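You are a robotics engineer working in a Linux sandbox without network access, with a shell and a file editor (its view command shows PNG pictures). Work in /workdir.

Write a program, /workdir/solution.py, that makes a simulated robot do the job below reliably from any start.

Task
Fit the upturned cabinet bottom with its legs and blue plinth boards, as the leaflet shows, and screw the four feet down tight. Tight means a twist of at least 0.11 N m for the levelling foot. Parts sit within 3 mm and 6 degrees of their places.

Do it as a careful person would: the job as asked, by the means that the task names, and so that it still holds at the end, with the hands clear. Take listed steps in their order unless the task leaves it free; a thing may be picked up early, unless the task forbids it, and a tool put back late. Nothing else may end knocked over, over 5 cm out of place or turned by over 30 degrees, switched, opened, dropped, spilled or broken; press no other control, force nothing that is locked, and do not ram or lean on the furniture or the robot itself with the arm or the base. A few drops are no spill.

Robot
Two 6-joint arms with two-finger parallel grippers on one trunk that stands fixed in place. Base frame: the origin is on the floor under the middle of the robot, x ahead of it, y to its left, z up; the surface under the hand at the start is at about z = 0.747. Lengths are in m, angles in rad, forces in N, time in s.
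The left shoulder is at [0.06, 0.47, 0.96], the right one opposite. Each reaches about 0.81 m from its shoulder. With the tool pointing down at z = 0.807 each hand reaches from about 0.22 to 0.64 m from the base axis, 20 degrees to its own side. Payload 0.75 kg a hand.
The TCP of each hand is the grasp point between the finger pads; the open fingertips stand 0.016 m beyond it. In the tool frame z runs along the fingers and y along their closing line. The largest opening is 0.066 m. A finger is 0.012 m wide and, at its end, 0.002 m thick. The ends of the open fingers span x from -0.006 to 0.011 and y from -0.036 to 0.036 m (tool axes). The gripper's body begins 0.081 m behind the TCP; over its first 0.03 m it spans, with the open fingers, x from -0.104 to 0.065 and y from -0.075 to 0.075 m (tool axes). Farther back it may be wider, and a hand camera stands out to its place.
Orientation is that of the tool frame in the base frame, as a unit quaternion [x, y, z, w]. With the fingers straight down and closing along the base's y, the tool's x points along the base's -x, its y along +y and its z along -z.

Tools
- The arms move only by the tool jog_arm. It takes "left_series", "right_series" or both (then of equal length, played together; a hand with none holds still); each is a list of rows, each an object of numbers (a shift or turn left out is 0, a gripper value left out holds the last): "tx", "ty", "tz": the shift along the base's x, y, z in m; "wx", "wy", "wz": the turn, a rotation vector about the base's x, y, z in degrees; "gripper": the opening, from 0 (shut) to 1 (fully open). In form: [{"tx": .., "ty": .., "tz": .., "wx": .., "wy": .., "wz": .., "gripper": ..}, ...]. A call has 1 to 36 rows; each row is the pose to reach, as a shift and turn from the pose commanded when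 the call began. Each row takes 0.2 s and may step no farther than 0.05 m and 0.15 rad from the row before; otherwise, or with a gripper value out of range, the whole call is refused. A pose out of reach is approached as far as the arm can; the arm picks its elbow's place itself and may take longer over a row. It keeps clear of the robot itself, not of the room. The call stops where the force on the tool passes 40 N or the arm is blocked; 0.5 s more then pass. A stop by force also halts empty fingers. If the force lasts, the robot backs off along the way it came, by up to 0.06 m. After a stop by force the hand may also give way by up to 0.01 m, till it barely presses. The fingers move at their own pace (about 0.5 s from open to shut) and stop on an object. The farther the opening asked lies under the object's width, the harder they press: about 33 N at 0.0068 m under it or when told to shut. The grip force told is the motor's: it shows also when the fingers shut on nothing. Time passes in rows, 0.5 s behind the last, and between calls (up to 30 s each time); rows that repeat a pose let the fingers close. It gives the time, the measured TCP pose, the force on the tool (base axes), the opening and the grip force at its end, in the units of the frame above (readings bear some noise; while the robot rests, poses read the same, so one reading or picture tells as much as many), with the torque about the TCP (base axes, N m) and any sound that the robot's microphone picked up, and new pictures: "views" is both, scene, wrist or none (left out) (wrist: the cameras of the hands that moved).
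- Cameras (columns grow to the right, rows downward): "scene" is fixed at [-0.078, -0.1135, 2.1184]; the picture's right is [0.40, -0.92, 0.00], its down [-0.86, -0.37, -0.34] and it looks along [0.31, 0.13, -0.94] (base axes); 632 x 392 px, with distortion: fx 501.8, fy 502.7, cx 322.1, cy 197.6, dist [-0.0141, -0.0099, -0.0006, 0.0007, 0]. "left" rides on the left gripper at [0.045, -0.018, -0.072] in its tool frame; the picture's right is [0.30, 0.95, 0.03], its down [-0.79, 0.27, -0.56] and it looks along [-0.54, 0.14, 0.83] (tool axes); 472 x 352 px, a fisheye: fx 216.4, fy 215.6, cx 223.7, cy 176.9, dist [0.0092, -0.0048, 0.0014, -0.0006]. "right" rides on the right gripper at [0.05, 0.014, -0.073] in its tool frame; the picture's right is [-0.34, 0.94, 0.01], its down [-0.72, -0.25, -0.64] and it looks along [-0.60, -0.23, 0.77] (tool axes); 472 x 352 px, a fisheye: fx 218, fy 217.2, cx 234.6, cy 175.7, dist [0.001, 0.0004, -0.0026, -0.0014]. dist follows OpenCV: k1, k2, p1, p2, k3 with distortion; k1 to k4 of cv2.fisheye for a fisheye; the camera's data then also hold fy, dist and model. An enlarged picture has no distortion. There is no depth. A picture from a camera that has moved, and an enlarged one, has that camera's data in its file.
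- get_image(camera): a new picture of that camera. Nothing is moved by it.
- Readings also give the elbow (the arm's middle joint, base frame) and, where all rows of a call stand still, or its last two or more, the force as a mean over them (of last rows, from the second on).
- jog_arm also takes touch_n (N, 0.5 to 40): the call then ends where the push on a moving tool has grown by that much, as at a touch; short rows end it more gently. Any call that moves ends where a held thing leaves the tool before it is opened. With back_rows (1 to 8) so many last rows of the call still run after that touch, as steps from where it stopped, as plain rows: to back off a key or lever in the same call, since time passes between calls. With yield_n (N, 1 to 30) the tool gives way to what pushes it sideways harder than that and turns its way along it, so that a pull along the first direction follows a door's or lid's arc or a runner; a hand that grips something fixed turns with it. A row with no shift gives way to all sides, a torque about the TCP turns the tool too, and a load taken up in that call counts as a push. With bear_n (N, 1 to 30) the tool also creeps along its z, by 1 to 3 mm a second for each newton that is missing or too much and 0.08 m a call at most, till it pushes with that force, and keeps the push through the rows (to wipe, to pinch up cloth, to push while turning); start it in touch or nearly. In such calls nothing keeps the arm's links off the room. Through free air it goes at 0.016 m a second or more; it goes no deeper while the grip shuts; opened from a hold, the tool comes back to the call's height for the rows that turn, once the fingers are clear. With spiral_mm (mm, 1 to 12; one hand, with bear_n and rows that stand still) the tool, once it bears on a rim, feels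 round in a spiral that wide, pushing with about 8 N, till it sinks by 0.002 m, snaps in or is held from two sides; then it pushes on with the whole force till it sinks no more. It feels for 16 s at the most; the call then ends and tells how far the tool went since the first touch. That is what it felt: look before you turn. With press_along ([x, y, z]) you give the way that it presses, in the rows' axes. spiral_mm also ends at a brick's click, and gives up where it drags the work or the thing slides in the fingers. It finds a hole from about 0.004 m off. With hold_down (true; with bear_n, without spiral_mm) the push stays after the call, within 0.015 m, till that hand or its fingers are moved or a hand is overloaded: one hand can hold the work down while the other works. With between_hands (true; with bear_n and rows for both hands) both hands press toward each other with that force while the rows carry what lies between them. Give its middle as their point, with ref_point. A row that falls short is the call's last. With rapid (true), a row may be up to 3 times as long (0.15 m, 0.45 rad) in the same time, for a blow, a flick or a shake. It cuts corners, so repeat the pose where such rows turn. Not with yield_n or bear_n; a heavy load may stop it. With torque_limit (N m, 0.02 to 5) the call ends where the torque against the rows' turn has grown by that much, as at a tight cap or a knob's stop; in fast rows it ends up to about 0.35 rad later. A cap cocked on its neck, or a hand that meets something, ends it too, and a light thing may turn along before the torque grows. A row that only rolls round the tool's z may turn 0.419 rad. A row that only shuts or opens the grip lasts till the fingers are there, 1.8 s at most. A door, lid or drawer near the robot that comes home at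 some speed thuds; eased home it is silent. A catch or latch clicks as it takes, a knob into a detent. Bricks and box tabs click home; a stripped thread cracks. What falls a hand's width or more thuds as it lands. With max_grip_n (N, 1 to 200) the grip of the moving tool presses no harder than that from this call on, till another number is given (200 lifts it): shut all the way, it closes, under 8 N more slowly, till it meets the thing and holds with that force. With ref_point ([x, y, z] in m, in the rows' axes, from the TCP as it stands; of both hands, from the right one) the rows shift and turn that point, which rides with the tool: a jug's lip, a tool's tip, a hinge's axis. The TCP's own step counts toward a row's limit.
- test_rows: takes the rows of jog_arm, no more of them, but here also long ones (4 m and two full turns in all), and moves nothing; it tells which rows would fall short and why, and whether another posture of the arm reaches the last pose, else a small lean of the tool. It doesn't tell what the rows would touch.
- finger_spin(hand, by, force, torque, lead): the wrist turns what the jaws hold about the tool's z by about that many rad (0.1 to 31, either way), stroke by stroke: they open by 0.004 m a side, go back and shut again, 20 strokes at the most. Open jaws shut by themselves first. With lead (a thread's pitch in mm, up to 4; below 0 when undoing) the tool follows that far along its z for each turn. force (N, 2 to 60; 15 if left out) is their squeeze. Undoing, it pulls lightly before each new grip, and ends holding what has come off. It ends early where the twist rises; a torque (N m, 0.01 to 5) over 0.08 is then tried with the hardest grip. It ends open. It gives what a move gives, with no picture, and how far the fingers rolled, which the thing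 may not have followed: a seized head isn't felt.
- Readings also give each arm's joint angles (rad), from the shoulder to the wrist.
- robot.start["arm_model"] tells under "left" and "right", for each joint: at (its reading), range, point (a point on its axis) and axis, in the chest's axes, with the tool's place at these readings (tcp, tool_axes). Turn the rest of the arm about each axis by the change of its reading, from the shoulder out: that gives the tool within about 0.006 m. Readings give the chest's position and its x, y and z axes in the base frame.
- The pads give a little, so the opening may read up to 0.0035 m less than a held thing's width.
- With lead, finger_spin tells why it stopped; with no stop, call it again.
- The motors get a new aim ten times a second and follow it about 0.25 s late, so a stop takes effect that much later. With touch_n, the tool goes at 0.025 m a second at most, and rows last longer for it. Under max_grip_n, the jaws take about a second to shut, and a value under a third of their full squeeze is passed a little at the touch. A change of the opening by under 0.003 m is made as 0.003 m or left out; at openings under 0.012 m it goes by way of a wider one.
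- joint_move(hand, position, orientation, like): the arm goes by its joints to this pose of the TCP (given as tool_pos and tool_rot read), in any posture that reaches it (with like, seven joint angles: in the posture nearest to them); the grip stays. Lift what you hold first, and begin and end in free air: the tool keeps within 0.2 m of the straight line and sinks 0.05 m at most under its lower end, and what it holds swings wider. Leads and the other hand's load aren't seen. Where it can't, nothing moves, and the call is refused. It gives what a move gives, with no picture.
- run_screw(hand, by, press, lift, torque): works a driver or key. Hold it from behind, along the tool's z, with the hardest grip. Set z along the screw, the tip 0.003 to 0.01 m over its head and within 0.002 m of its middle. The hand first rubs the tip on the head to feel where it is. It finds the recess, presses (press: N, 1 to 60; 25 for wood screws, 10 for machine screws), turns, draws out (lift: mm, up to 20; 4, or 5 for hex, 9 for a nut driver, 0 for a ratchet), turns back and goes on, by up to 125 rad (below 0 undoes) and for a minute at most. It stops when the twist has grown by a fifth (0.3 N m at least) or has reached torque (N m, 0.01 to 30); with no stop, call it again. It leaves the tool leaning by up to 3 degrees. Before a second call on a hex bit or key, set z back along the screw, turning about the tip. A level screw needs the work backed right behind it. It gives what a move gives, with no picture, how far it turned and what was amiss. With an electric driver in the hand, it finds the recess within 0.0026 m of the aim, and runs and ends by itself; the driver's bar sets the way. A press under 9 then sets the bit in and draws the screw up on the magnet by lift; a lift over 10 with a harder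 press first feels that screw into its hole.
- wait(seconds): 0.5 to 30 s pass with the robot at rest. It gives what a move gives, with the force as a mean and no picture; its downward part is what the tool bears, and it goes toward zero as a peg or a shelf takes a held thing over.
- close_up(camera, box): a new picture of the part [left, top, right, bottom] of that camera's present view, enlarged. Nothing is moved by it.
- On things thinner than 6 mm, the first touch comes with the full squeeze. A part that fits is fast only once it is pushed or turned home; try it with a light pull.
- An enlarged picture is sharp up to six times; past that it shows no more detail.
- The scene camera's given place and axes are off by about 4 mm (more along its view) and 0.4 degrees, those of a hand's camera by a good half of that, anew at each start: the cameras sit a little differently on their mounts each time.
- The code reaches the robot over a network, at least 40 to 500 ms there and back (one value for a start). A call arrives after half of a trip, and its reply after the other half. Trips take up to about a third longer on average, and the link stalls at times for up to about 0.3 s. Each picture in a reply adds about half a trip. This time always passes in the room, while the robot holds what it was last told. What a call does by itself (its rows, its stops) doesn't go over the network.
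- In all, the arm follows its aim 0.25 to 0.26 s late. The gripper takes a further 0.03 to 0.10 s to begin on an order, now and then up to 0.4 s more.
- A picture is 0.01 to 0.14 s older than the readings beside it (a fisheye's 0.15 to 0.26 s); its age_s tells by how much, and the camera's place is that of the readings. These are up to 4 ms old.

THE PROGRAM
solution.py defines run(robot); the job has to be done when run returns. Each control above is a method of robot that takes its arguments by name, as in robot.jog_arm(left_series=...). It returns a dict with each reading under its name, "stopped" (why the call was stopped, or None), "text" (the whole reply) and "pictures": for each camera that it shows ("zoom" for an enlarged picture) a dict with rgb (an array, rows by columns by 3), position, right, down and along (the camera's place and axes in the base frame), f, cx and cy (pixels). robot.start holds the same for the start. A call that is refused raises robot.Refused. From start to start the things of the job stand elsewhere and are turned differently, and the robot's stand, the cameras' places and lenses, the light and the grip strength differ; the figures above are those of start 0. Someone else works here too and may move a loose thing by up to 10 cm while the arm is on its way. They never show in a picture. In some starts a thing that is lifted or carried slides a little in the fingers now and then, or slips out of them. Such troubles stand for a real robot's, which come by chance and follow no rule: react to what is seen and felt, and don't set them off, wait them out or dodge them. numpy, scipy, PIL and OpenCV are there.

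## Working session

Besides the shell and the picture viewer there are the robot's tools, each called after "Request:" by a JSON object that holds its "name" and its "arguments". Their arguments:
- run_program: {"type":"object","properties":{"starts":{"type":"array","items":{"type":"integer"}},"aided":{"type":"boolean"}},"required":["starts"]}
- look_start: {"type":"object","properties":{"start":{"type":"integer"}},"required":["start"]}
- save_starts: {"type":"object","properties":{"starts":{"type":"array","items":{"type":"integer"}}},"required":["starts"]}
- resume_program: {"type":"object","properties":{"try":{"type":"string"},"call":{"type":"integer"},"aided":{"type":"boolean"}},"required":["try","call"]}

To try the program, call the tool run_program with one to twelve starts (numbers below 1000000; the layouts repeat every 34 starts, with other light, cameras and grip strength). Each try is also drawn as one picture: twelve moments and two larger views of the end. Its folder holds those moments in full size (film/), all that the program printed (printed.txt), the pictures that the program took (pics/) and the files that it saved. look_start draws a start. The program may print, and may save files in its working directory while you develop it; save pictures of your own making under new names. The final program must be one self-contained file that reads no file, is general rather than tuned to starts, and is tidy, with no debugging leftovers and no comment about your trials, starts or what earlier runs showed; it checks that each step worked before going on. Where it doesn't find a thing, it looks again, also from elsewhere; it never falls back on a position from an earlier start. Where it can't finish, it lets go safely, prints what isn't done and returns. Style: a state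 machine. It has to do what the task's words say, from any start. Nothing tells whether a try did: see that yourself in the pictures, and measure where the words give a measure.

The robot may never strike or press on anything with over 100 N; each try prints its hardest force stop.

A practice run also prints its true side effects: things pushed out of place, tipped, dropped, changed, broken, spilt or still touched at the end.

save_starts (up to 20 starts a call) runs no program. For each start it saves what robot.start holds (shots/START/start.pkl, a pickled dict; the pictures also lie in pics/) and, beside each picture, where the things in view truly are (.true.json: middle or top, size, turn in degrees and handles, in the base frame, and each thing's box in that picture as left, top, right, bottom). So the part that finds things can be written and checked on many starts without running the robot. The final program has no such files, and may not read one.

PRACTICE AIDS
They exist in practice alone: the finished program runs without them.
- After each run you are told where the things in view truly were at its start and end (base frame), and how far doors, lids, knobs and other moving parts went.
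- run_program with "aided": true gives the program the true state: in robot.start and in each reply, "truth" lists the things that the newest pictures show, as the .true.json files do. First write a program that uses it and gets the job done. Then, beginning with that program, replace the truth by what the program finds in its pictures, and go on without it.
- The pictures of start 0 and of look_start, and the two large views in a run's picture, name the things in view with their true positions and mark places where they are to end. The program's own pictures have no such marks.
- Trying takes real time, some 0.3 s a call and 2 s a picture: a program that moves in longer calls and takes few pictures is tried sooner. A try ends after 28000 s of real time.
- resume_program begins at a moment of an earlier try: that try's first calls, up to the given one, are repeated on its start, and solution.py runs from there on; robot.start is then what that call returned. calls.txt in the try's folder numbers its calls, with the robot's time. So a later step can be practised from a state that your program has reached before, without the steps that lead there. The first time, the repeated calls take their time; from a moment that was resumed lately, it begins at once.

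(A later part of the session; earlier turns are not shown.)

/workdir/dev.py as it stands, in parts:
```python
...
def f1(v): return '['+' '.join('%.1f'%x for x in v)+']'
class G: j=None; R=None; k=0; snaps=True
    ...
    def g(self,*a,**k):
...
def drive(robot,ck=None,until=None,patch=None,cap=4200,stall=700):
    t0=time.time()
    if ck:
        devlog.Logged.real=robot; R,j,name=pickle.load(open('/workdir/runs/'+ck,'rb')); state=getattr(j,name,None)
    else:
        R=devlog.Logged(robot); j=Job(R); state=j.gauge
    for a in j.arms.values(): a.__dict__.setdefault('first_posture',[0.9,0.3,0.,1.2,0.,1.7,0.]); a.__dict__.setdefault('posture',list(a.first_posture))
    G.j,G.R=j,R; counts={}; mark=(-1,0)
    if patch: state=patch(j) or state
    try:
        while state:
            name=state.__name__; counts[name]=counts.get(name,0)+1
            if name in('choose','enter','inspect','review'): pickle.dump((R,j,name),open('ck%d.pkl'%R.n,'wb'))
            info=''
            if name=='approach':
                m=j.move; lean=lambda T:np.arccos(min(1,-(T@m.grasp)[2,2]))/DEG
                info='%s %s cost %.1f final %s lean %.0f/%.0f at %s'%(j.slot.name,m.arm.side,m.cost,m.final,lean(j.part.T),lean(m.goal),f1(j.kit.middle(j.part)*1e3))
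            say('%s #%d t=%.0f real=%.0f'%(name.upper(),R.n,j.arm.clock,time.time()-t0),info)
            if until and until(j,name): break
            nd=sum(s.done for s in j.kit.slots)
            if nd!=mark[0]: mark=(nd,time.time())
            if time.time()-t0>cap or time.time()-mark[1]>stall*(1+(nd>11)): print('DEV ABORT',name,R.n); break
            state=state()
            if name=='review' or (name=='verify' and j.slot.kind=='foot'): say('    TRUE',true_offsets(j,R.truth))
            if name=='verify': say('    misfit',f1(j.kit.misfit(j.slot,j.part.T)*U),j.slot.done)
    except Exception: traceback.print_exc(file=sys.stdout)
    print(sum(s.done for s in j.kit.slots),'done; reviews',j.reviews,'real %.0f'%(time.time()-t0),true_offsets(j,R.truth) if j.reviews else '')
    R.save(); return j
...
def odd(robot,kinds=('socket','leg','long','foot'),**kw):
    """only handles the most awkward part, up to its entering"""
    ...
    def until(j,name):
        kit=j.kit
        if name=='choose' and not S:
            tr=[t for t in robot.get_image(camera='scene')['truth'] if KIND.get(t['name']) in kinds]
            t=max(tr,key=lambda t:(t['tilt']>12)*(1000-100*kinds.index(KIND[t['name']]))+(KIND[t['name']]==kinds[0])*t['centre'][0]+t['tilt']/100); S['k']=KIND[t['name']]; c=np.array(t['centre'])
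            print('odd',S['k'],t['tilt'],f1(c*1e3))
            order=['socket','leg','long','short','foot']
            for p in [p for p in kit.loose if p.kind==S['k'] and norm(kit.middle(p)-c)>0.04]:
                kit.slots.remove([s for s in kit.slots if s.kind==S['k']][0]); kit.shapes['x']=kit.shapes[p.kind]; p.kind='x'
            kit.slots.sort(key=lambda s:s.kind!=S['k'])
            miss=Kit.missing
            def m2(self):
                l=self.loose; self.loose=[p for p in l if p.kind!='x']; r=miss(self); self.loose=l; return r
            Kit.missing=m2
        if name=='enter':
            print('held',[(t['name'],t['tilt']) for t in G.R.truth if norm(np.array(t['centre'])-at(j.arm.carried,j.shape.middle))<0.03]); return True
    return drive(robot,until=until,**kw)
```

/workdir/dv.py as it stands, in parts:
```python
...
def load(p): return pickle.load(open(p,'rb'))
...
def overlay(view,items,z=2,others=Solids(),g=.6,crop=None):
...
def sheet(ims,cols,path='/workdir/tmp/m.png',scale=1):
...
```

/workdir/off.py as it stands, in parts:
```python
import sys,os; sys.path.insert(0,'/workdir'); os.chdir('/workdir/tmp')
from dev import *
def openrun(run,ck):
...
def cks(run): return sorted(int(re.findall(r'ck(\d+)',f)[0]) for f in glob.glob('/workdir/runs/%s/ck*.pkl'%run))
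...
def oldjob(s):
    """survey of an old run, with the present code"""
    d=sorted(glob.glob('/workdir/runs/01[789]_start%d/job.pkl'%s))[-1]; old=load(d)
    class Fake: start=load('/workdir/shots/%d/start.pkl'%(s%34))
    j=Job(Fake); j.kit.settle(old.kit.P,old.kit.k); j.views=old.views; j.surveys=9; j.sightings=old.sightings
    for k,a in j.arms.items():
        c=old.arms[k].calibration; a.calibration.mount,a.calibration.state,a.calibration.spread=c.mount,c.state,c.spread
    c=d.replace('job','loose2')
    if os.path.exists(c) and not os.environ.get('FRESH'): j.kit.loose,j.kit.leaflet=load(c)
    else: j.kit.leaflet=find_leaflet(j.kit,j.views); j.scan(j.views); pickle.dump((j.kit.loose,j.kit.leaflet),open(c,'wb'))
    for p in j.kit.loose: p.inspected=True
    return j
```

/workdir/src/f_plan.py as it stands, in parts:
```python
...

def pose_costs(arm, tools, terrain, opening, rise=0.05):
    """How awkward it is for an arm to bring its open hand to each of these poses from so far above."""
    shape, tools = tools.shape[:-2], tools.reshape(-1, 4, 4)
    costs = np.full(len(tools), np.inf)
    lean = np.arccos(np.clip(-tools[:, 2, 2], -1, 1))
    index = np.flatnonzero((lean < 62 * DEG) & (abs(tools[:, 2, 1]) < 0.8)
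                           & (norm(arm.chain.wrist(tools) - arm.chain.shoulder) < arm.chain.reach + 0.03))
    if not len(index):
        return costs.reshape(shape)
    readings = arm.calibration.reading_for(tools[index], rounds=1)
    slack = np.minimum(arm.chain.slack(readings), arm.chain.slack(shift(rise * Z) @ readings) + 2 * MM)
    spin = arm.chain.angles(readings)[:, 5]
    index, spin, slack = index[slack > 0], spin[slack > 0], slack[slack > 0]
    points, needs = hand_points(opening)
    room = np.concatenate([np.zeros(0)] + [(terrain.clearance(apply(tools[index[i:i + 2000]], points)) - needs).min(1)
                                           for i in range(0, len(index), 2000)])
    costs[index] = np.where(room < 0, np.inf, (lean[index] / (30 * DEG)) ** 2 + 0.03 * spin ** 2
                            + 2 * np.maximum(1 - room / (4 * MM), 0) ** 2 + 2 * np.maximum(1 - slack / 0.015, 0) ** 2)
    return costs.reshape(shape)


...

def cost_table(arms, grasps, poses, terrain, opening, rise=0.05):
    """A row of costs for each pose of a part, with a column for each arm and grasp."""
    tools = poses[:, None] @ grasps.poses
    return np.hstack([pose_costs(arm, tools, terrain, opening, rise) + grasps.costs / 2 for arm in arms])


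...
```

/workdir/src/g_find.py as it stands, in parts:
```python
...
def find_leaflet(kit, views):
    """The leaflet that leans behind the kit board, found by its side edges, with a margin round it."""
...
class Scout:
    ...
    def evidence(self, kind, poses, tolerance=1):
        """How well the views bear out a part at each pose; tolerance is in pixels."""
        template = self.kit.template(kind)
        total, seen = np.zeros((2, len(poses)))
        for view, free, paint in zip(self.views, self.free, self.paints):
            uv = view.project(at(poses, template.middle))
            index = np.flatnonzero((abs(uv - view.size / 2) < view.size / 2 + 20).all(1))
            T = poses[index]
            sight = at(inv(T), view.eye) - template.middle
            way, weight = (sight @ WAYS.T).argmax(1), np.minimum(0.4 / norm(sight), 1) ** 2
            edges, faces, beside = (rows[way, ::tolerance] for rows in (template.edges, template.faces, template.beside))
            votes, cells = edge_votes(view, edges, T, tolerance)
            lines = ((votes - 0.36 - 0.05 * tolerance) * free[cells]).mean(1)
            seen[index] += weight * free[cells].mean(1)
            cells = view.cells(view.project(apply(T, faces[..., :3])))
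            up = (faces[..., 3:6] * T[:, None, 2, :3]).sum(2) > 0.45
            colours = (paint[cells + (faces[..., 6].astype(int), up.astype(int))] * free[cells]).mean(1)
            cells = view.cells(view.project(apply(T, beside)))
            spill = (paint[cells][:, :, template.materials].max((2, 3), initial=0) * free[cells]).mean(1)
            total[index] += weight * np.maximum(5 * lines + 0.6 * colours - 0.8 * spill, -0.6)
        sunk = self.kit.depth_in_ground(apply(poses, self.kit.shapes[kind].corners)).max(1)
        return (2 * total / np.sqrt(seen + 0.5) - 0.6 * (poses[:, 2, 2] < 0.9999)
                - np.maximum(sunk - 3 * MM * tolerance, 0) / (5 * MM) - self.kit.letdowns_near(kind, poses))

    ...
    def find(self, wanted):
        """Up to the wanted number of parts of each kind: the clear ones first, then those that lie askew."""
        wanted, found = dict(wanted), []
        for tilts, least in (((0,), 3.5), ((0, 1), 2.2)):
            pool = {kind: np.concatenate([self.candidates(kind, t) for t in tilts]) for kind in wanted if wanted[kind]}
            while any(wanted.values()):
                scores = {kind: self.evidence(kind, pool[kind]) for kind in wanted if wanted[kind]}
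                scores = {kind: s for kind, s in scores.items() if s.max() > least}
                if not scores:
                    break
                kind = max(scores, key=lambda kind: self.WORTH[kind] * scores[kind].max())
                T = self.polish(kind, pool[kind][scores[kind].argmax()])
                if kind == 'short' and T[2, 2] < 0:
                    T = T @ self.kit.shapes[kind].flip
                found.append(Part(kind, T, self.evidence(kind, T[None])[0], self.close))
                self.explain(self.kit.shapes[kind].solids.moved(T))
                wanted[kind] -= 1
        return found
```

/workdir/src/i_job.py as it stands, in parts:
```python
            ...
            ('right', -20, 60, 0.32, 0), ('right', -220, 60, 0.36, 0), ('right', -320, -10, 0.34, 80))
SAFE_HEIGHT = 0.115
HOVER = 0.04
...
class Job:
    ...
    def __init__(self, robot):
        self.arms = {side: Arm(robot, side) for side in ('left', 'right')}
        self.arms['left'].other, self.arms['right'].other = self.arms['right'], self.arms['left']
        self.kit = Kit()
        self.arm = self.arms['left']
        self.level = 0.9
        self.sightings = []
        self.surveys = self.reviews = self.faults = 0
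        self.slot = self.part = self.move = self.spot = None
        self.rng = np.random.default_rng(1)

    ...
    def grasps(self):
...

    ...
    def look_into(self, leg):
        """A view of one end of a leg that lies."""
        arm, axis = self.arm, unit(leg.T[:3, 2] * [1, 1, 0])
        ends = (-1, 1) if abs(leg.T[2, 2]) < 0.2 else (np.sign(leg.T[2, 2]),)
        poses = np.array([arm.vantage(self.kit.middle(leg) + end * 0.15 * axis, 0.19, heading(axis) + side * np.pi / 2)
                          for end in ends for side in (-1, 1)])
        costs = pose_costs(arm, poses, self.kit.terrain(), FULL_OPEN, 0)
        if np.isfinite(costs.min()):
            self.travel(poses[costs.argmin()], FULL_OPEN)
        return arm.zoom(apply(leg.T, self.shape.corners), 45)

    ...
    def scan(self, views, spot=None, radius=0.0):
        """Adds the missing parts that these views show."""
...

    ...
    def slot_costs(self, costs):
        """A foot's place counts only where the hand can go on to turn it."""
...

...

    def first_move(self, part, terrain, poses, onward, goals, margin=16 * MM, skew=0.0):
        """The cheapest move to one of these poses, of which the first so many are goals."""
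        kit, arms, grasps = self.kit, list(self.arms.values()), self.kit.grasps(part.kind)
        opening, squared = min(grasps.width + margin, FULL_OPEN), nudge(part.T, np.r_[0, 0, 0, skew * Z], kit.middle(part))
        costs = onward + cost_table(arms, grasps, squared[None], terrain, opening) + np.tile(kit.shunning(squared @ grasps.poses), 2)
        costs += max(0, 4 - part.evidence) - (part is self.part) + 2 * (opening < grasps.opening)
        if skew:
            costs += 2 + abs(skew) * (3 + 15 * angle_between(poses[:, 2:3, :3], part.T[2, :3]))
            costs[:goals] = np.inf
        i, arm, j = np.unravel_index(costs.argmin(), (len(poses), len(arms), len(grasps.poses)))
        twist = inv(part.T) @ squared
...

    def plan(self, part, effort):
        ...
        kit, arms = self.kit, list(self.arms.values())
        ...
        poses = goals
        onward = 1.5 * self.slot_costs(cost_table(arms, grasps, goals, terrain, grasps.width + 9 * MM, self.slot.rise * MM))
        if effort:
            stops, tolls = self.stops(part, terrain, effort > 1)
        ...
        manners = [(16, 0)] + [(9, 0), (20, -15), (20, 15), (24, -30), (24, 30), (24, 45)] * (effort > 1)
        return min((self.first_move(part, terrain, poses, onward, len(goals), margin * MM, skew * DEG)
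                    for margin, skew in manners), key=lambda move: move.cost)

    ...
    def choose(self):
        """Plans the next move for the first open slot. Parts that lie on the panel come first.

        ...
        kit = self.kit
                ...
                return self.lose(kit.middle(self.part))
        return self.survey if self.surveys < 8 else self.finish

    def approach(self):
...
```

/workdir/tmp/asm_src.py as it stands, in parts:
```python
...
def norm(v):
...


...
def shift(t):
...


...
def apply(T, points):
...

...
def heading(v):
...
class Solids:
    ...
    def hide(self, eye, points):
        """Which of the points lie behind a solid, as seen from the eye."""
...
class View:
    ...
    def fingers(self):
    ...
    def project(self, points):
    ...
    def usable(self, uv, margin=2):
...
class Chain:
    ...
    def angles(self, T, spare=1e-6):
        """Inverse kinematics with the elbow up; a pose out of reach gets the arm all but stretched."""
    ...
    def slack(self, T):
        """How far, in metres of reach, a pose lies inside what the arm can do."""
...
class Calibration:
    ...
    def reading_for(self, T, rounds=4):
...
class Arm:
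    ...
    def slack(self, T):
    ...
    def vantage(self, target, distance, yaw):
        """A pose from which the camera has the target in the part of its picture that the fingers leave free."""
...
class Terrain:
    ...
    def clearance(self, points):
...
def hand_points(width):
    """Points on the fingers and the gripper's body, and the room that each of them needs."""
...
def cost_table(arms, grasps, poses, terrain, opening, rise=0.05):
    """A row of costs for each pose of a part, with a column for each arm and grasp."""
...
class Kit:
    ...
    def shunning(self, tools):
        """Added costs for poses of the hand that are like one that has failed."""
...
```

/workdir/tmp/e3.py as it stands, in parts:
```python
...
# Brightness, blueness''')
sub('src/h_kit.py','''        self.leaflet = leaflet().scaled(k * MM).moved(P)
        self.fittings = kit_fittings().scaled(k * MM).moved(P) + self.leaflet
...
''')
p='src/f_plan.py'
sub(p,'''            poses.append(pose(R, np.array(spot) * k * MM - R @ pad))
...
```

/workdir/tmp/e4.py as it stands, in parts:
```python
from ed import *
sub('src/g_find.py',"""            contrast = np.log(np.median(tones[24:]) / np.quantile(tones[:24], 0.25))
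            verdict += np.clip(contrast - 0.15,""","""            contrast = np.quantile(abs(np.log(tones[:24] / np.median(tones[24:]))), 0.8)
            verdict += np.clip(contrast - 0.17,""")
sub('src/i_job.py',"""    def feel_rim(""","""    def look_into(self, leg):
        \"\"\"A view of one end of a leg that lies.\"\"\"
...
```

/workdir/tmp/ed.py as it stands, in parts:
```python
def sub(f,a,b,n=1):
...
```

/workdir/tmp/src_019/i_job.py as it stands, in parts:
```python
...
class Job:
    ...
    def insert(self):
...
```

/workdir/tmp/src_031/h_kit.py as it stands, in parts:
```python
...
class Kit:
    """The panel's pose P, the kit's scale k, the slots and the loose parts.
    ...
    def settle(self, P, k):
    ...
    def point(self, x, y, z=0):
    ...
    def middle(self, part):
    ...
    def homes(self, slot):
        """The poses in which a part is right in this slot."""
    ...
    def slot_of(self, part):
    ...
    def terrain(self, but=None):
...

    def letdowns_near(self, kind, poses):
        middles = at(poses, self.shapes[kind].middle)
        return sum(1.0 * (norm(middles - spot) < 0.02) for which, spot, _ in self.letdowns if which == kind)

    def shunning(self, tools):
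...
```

```bash
cd /workdir && python - <<'E'
import sys; sys.path.insert(0,'/workdir/tmp')
from ed import *
sub('src/g_find.py','''for tilts, least in (((0,), 3.5), ((0, 1), 2.2)):''','''for tilts, least in (((0,), 3.5), ((0, 1), 1.0 if self.close else 2.2)):''')
sub('src/g_find.py','''if kind == 'short' and T[2, 2] < 0:''','''if kind in ('short', 'leg') and T[2, 2] < 0:''')
sub('src/g_find.py','''self.kit.letdowns_near(kind, poses))''','''self.kit.mistrust(kind, poses))''')
sub('src/h_kit.py','''    def letdowns_near(self, kind, poses):
        middles = at(poses, self.shapes[kind].middle)
        return sum(1.0 * (norm(middles - spot) < 0.02) for which, spot, _ in self.letdowns if which == kind)
''','''    def mistrust(self, kind, poses):
        """What speaks against a part at these poses: letdowns there, or the table's edge, which looks like one."""
        middles = at(poses, self.shapes[kind].middle)
        return (2.0 * (apply(inv(self.P), middles)[:, 1] > 0.183)
                + sum(norm(middles - spot) < 0.02 for which, spot, _ in self.letdowns if which == kind))
''')
sub('src/i_job.py','''SAFE_HEIGHT =''','''# Where a missing part is sought in turn (mm on the panel); None stands for the whole kit.
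LOOKOUTS = (None, (-120, -130), (120, -130), None, (-340, -110), (400, -60), (-340, 90), (400, 110))
SAFE_HEIGHT =''')
sub('src/i_job.py','''self.surveys = self.reviews''','''self.surveys = self.hunts = self.reviews''')
sub('src/i_job.py','''        return self.survey if self.surveys < 8 else self.finish
''','''        return self.hunt

    def hunt(self):
        """No part for the open slot is known or can be taken: looks somewhere else."""
        kit, lookout = self.kit, LOOKOUTS[self.hunts % len(LOOKOUTS)]
        self.hunts += 1
        if self.hunts > 4 * len(LOOKOUTS):
            return self.finish
        if lookout is None:
            return self.survey
        kit.loose = [part for part in kit.loose if part.kind != self.slot.kind or kit.slot_of(part)]
        self.spot = kit.point(*lookout)
        return self.inspect
''')
sub('src/i_job.py','''        poses = np.array([arm.vantage(self.kit.middle(leg) + end * 0.15 * axis, 0.19, heading(axis) + side * np.pi / 2)
                          for end in ends for side in (-1, 1)])
''','''        poses = np.array([arm.vantage(self.kit.middle(leg) + end * 0.15 * axis + 0.04 * ahead, 0.19, heading(ahead))
                          for end in ends for ahead in (np.cross(Z, axis), np.cross(axis, Z))])
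''')
sub('dev.py','''    G.j,G.R=j,R; counts={}''','''    j.__dict__.setdefault('hunts',0); G.j,G.R=j,R; counts={}''')
sub('dev.py','''            Kit.missing=m2
''','''            Kit.missing=m2
            so=Kit.slot_of; Kit.slot_of=lambda self,p:(p.kind=='x') or so(self,p)
            if S['k'] in('leg','long','foot','socket'):
                while sum(s.kind==S['k'] for s in kit.slots)>1: kit.slots.remove([s for s in kit.slots if s.kind==S['k']][0])
''')
sub('off.py','j.surveys=9;','j.surveys=9; j.hunts=99;')
E
python tmp/lint.py | grep -v unused
cat > tmp/pl2.py <<'E'
import sys; sys.path.insert(0,'/workdir')
from off import *
cv2.setNumThreads(1)
S=os.environ.get('S','0 1 2 13 14 21 22 24 29 31 49 51 54 64').split()
for st_ in S[int(sys.argv[1])::int(sys.argv[2])]:
    if '_' in st_:
        j=openrun(st_,cks(st_)[0]); old=j.kit; kit=j.kit=Kit(); kit.settle(old.P,old.k); j.views=[s[0] for s in j.sightings]; kit.leaflet=find_leaflet(kit,j.views); j.scan(j.views); j.hunts=99
        for p in kit.loose: p.inspected=True
    else: j=oldjob(int(st_)); kit=j.kit; kit.leaflet=find_leaflet(kit,j.views)
    t0=time.time(); line=''
    for s in kit.slots:
        st=j.choose()
        if st.__name__=='approach':
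            m=j.move
            if m.cost>9 or j.part.T[2,2]<.95: line+=' %s%s%.1f%s'%(s.kind[:2],m.arm.side[0].upper(),m.cost,'' if m.final else '*')+('(t%.0f)'%(np.arccos(j.part.T[2,2])/DEG) if j.part.T[2,2]<.95 else '')
            kit.loose.remove(j.part)
        else:
            line+=' %s-NONE'%s.name; arms=list(j.arms.values()); g=kit.grasps(s.kind)
            for p in [p for p in kit.loose if p.kind==s.kind]:
                t=kit.terrain(p); a=cost_table(arms,g,p.T[None],t,g.opening); e=j.slot_costs(cost_table(arms,g,kit.homes(s),t,g.width+9*MM,s.rise*MM))
                line+='[%s t%.0f ev%.1f start %d/%.1f end %d/%.1f]'%(f1(at(inv(kit.P),kit.middle(p))/kit.k/MM),np.arccos(min(1,p.T[2,2]))/DEG,p.evidence,np.isfinite(a).sum(),a.min(),np.isfinite(e).sum(),e.min())
        s.done=True
    print(st_,'%.0fs'%(time.time()-t0),line,flush=True)
E
S="032_start44 22 1 64 14 24 2 31" timeout 570 bash tmp/dd.sh pl2
```

```text
undefined x in top
undefined y in top
unknown attrs {'joint_move'}
never used set() lines 2235 longest 133
032_start44 22s  leL16.7*(t39)
1 31s  loL14.4* shR11.7*
14 26s  leR17.4*(t88)
2 26s  near right leg-NONE loL2.2(t44)
22 27s  leR10.8* loL16.4* foR5.9(t44)
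64 40s  leR11.3* near right foot-NONE[[-296.4 -217.1 -16.1] t176 ev2.7 start 0/inf end 2736/0.9]
24 23s  near long board-NONE near right foot-NONE[[-303.6 -179.4 -0.7] t116 ev4.6 start 1/5.3 end 5424/0.4]
31 14s  near right leg-NONE[[-274.2 -189.8 -17.1] t90 ev5.7 start 0/inf end 976/0.0] near long board-NONE
```

```bash
cd /workdir && cat > tmp/q22.py <<'E'
from q17 import *
ims=[]
for s,kind in ((64,'foot'),(24,'foot'),(31,'leg')):
    j=oldjob(s); kit=j.kit; kit.leaflet=find_leaflet(kit,j.views)
    p=min((p for p in kit.loose if p.kind==kind),key=lambda p:p.T[2,2]); c=kit.middle(p)
    kit.loose=[q for q in kit.loose if q.kind in (('foot',) if kind=='foot' else ('foot','long','short'))]
    g=kit.grasps(kind); ter=kit.terrain(p); tools=p.T@g.poses; a=j.arms['right']
    print(s,f1(c*1e3),p.T[:3,2],a.chain.shoulder,f1(gap(tools[0],a.calibration.reading_for(tools[0]))*U))
    lean=np.arccos(-tools[:,2,2].clip(-1,1))/DEG; rd=a.calibration.reading_for(tools); sl=a.chain.slack(rd); sl2=a.chain.slack(shift(.05*Z)@rd)
    pts,needs=hand_points(g.opening); cl=(ter.clearance(apply(tools,pts))-needs); room=cl.min(1)
    bad=np.minimum(np.minimum(sl,sl2+2*MM),room)-(lean>70)
    for i in np.argsort(-bad)[:9]: print('  lean %.0f yz %.2f slack %.1f %.1f room %.1f'%(lean[i],tools[i,2,1],sl[i]*1e3,sl2[i]*1e3,room[i]*1e3),f1(pts[cl[i].argmin()]*1e3),a.chain.angles(rd[i]))
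    for v in j.views:
        if v.usable(v.project(c),5) and not v.fingers.hide(v.eye,c[None])[0]: ims.append(overlay(v,[(kit.shapes[kind],p.T)] if len(ims)%2 else [],z=6,g=.8,crop=(c,130)))
sheet(ims,6)
print(Fake.start['arm_model']['right']['range'] if 0 else load('/workdir/shots/0/start.pkl')['arm_model']['right']['range'])
E
cd tmp; timeout 550 python q22.py | cut -c1-200
```

```text
64 [699.3 -176.0 762.0] [-0.02  0.06 -1.  ] [ 0.06 -0.47  0.96] [4.4 -17.6 2.0 2.0 2.5 -4.9]
  lean 30 yz -0.07 slack -0.5 3.6 room -0.6 [-2.0 29.9 16.0] [ 0.41  0.17  0.39  0.02  0.85 -2.9 ]
  lean 39 yz -0.06 slack 8.1 16.5 room -0.9 [-2.0 29.9 16.0] [0.3  0.21 0.55 0.59 0.72 2.41]
  lean 37 yz 0.06 slack 8.3 13.2 room -3.0 [9.5 -29.9 16.0] [ 0.47  0.21  0.52 -0.32  0.72  0.77]
  lean 39 yz 0.06 slack 5.7 13.6 room -3.1 [9.5 -29.9 16.0] [ 0.3   0.2   0.51  0.58  0.74 -0.71]
  lean 38 yz 0.07 slack 19.4 24.0 room -3.1 [9.5 -29.9 16.0] [ 0.41  0.27  0.64 -0.04  0.57  0.3 ]
  lean 39 yz 0.06 slack 18.6 24.2 room -3.2 [9.5 -29.9 16.0] [ 0.35  0.26  0.64  0.34  0.58 -0.27]
  lean 39 yz -0.06 slack 3.7 14.1 room -4.4 [-2.0 29.9 16.0] [0.3  0.19 0.51 0.59 0.73 2.43]
  lean 44 yz 0.06 slack 20.6 32.3 room -4.8 [68.0 -33.0 -59.0] [ 0.49  0.27  0.71 -0.6   0.53  1.06]
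  lean 38 yz -0.07 slack 21.5 22.1 room -5.3 [-76.4 7.0 -81.0] [ 0.42  0.28  0.67 -0.04  0.55 -2.83]
24 [639.3 -35.8 768.3] [ 0.9  -0.1  -0.43] [ 0.06 -0.47  0.96] [-1.4 -0.2 -6.7 0.0 -0.2 -0.6]
  lean 43 yz 0.67 slack 2.6 14.8 room 0.6 [9.5 -29.7 16.0] [0.6  0.18 0.52 0.23 0.52 1.07]
  lean 43 yz -0.67 slack 3.9 16.0 room -1.8 [-24.1 56.8 -47.0] [ 0.61  0.19  0.53  0.22  0.52 -2.06]
  lean 43 yz 0.67 slack -2.8 11.8 room -2.7 [9.5 -29.7 16.0] [0.6  0.16 0.47 0.22 0.54 1.08]
  lean 47 yz 0.67 slack 8.5 24.6 room -2.9 [16.4 -42.6 -14.0] [ 0.7   0.21  0.62 -0.53  0.42  1.83]
  lean 47 yz -0.67 slack 8.1 24.7 room -2.9 [-12.5 42.6 -14.0] [ 0.7   0.21  0.62 -0.54  0.42 -1.3 ]
  lean 45 yz -0.67 slack 4.0 19.2 room -3.7 [-12.5 42.6 -14.0] [ 0.66  0.19  0.56 -0.12  0.44 -1.72]
  lean 43 yz -0.67 slack -1.4 13.0 room -4.8 [-28.6 57.5 -60.0] [ 0.61  0.16  0.49  0.22  0.53 -2.05]
  lean 55 yz -0.80 slack -3.9 18.3 room -4.9 [-12.5 42.6 -14.0] [ 0.5   0.15  0.58  1.07  0.57 -2.73]
  lean 54 yz 0.80 slack 7.6 27.4 room -5.5 [16.4 -42.6 -14.0] [0.54 0.21 0.68 1.03 0.4  0.45]
31 [604.6 -48.1 762.8] [-0.93 -0.37 -0.01] [ 0.06 -0.47  0.96] [-1.1 -0.2 -1.4 -1.4 -1.0 -0.1]
  lean 23 yz 0.00 slack 4.9 2.9 room -1.2 [27.0 -50.2 -60.0] [ 0.71  0.19  0.4  -0.13  0.98  0.41]
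  lean 38 yz 0.00 slack 11.2 16.5 room -2.0 [68.0 -33.0 -111.0] [ 0.71  0.23  0.56 -0.33  0.62  0.58]
  lean 38 yz 0.00 slack 6.6 14.0 room -2.2 [9.5 -22.4 16.0] [ 0.71  0.2   0.52 -0.32  0.63  0.57]
  lean 45 yz 0.00 slack 21.7 35.2 room -3.5 [35.0 -41.7 -81.0] [ 0.73  0.29  0.75 -0.61  0.41  0.86]
  lean 30 yz 0.00 slack 13.5 12.9 room -3.5 [35.0 -41.7 -81.0] [ 0.71  0.24  0.53 -0.22  0.78  0.48]
  lean 30 yz 0.00 slack 9.3 10.9 room -4.4 [68.0 -33.0 -59.0] [ 0.71  0.22  0.5  -0.21  0.78  0.48]
  lean 23 yz 0.00 slack 0.6 1.6 room -5.2 [27.0 -50.2 -75.0] [ 0.71  0.17  0.37 -0.13  0.99  0.41]
  lean 45 yz 0.00 slack 19.2 33.5 room -5.4 [68.0 -33.0 -59.0] [ 0.72  0.27  0.72 -0.59  0.42  0.84]
  lean 53 yz 0.00 slack -2.1 5.0 room -14.8 [68.0 -33.0 -59.0] [ 0.74  0.31  0.87 -1.19  0.29  1.44]
[[-3.05433, 3.05433], [-1.81514, 1.22173], [0.0, 0.0], [0.03491, 3.10669], [-3.05433, 3.05433], [-1.8326, 2.19911], [-3.05433, 3.05433]]
```

View /workdir/tmp/m.png

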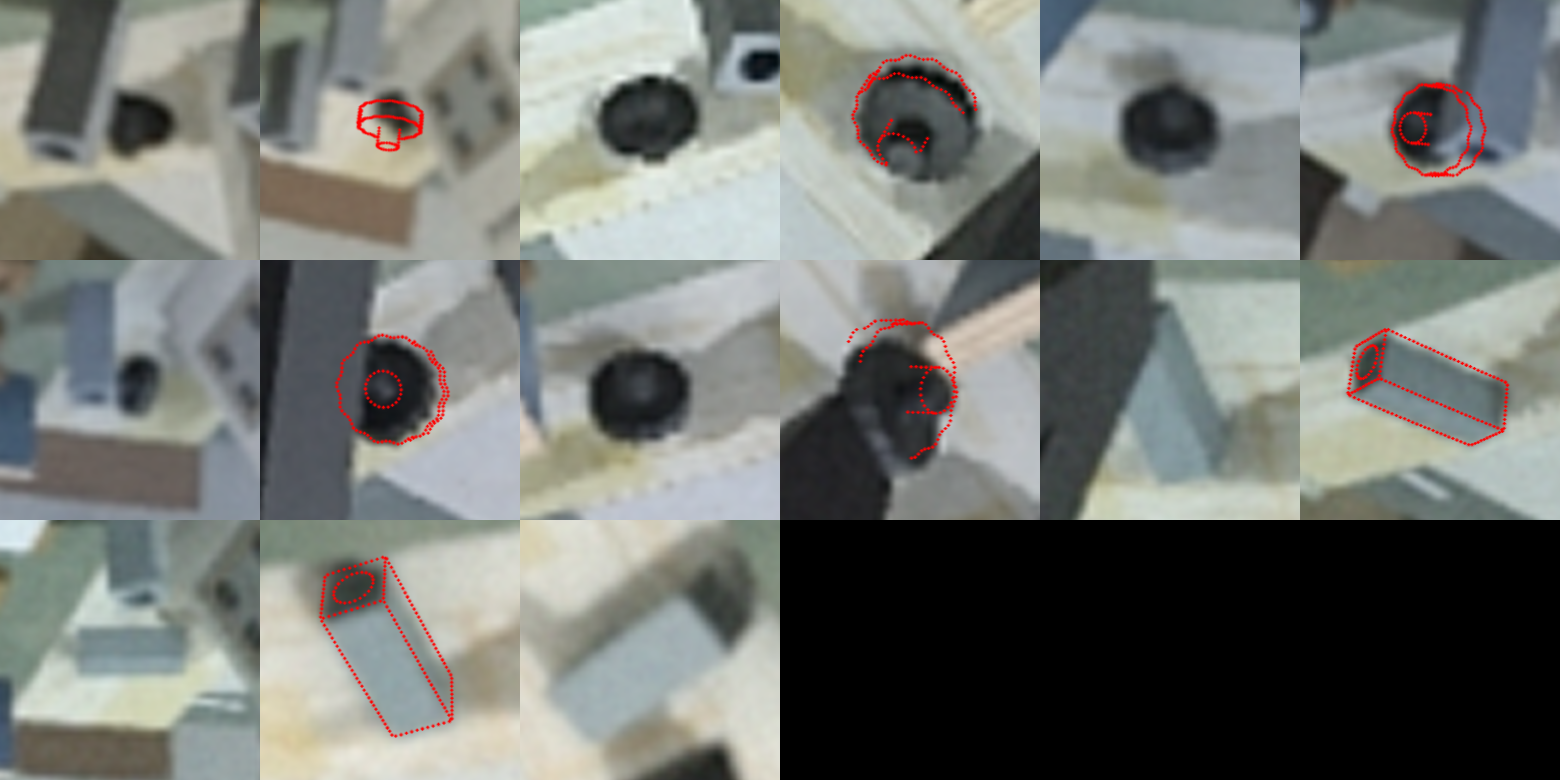

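```bash
cd /workdir && python - <<'E'
import sys; sys.path.insert(0,'/workdir/tmp')
from ed import *
sub('src/f_plan.py','''def pose_costs(arm, tools, terrain, opening, rise=0.05):
    """How awkward it is for an arm to bring its open hand to each of these poses from so far above."""''','''def pose_costs(arm, tools, terrain, opening, rise=0.05, squeeze=0.0):
    """How awkward it is for an arm to bring its open hand to each of these poses from so far above.

    The squeeze is how much of its margin of room the hand may give up."""''')
sub('src/f_plan.py','np.where(room < 0, np.inf,','np.where(room < -squeeze, np.inf,')
sub('src/f_plan.py','''def cost_table(arms, grasps, poses, terrain, opening, rise=0.05):''','''def cost_table(arms, grasps, poses, terrain, opening, **options):''')
sub('src/f_plan.py','''pose_costs(arm, tools, terrain, opening, rise) + grasps''','''pose_costs(arm, tools, terrain, opening, **options) + grasps''')
sub('src/i_job.py','''goals, margin=16 * MM, skew=0.0):''','''goals, margin, skew, squeeze):''')
sub('src/i_job.py','''        costs = onward + cost_table(arms, grasps, squared[None], terrain, opening) + np.tile(kit.shunning(squared @ grasps.poses), 2)
''','''        costs = onward + cost_table(arms, grasps, squared[None], terrain, opening, squeeze=squeeze)
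        costs += np.tile(kit.shunning(squared @ grasps.poses), 2)
''')
sub('src/i_job.py','''        onward = 1.5 * self.slot_costs(cost_table(arms, grasps, goals, terrain, grasps.width + 9 * MM, self.slot.rise * MM))
''','''        ends = cost_table(arms, grasps, goals, terrain, grasps.width + 9 * MM, rise=self.slot.rise * MM)
        onward = 1.5 * self.slot_costs(ends)
''')
sub('src/i_job.py','''        return min((self.first_move(part, terrain, poses, onward, len(goals), margin * MM, skew * DEG)
''','''        squeeze = 2.5 * MM * (effort > 1)
        return min((self.first_move(part, terrain, poses, onward, len(goals), margin * MM, skew * DEG, squeeze)
''')
sub('tmp/pl2.py','g.width+9*MM,s.rise*MM','g.width+9*MM,rise=s.rise*MM')
E
python tmp/lint.py | grep -v unused; S="64 31" timeout 570 bash tmp/dd.sh pl2
cat > solution.py <<'E'
import sys; sys.path.insert(0,'/workdir')
from dev import *
def run(robot):
    odd(robot,('leg','foot','long'),stall=900)
E
```

```text
undefined x in top
undefined y in top
unknown attrs {'joint_move'}
never used set() lines 2240 longest 128
64 38s  leR11.3* foR33.2*(t176)
31 13s  leR15.8(t90) near long board-NONE
```

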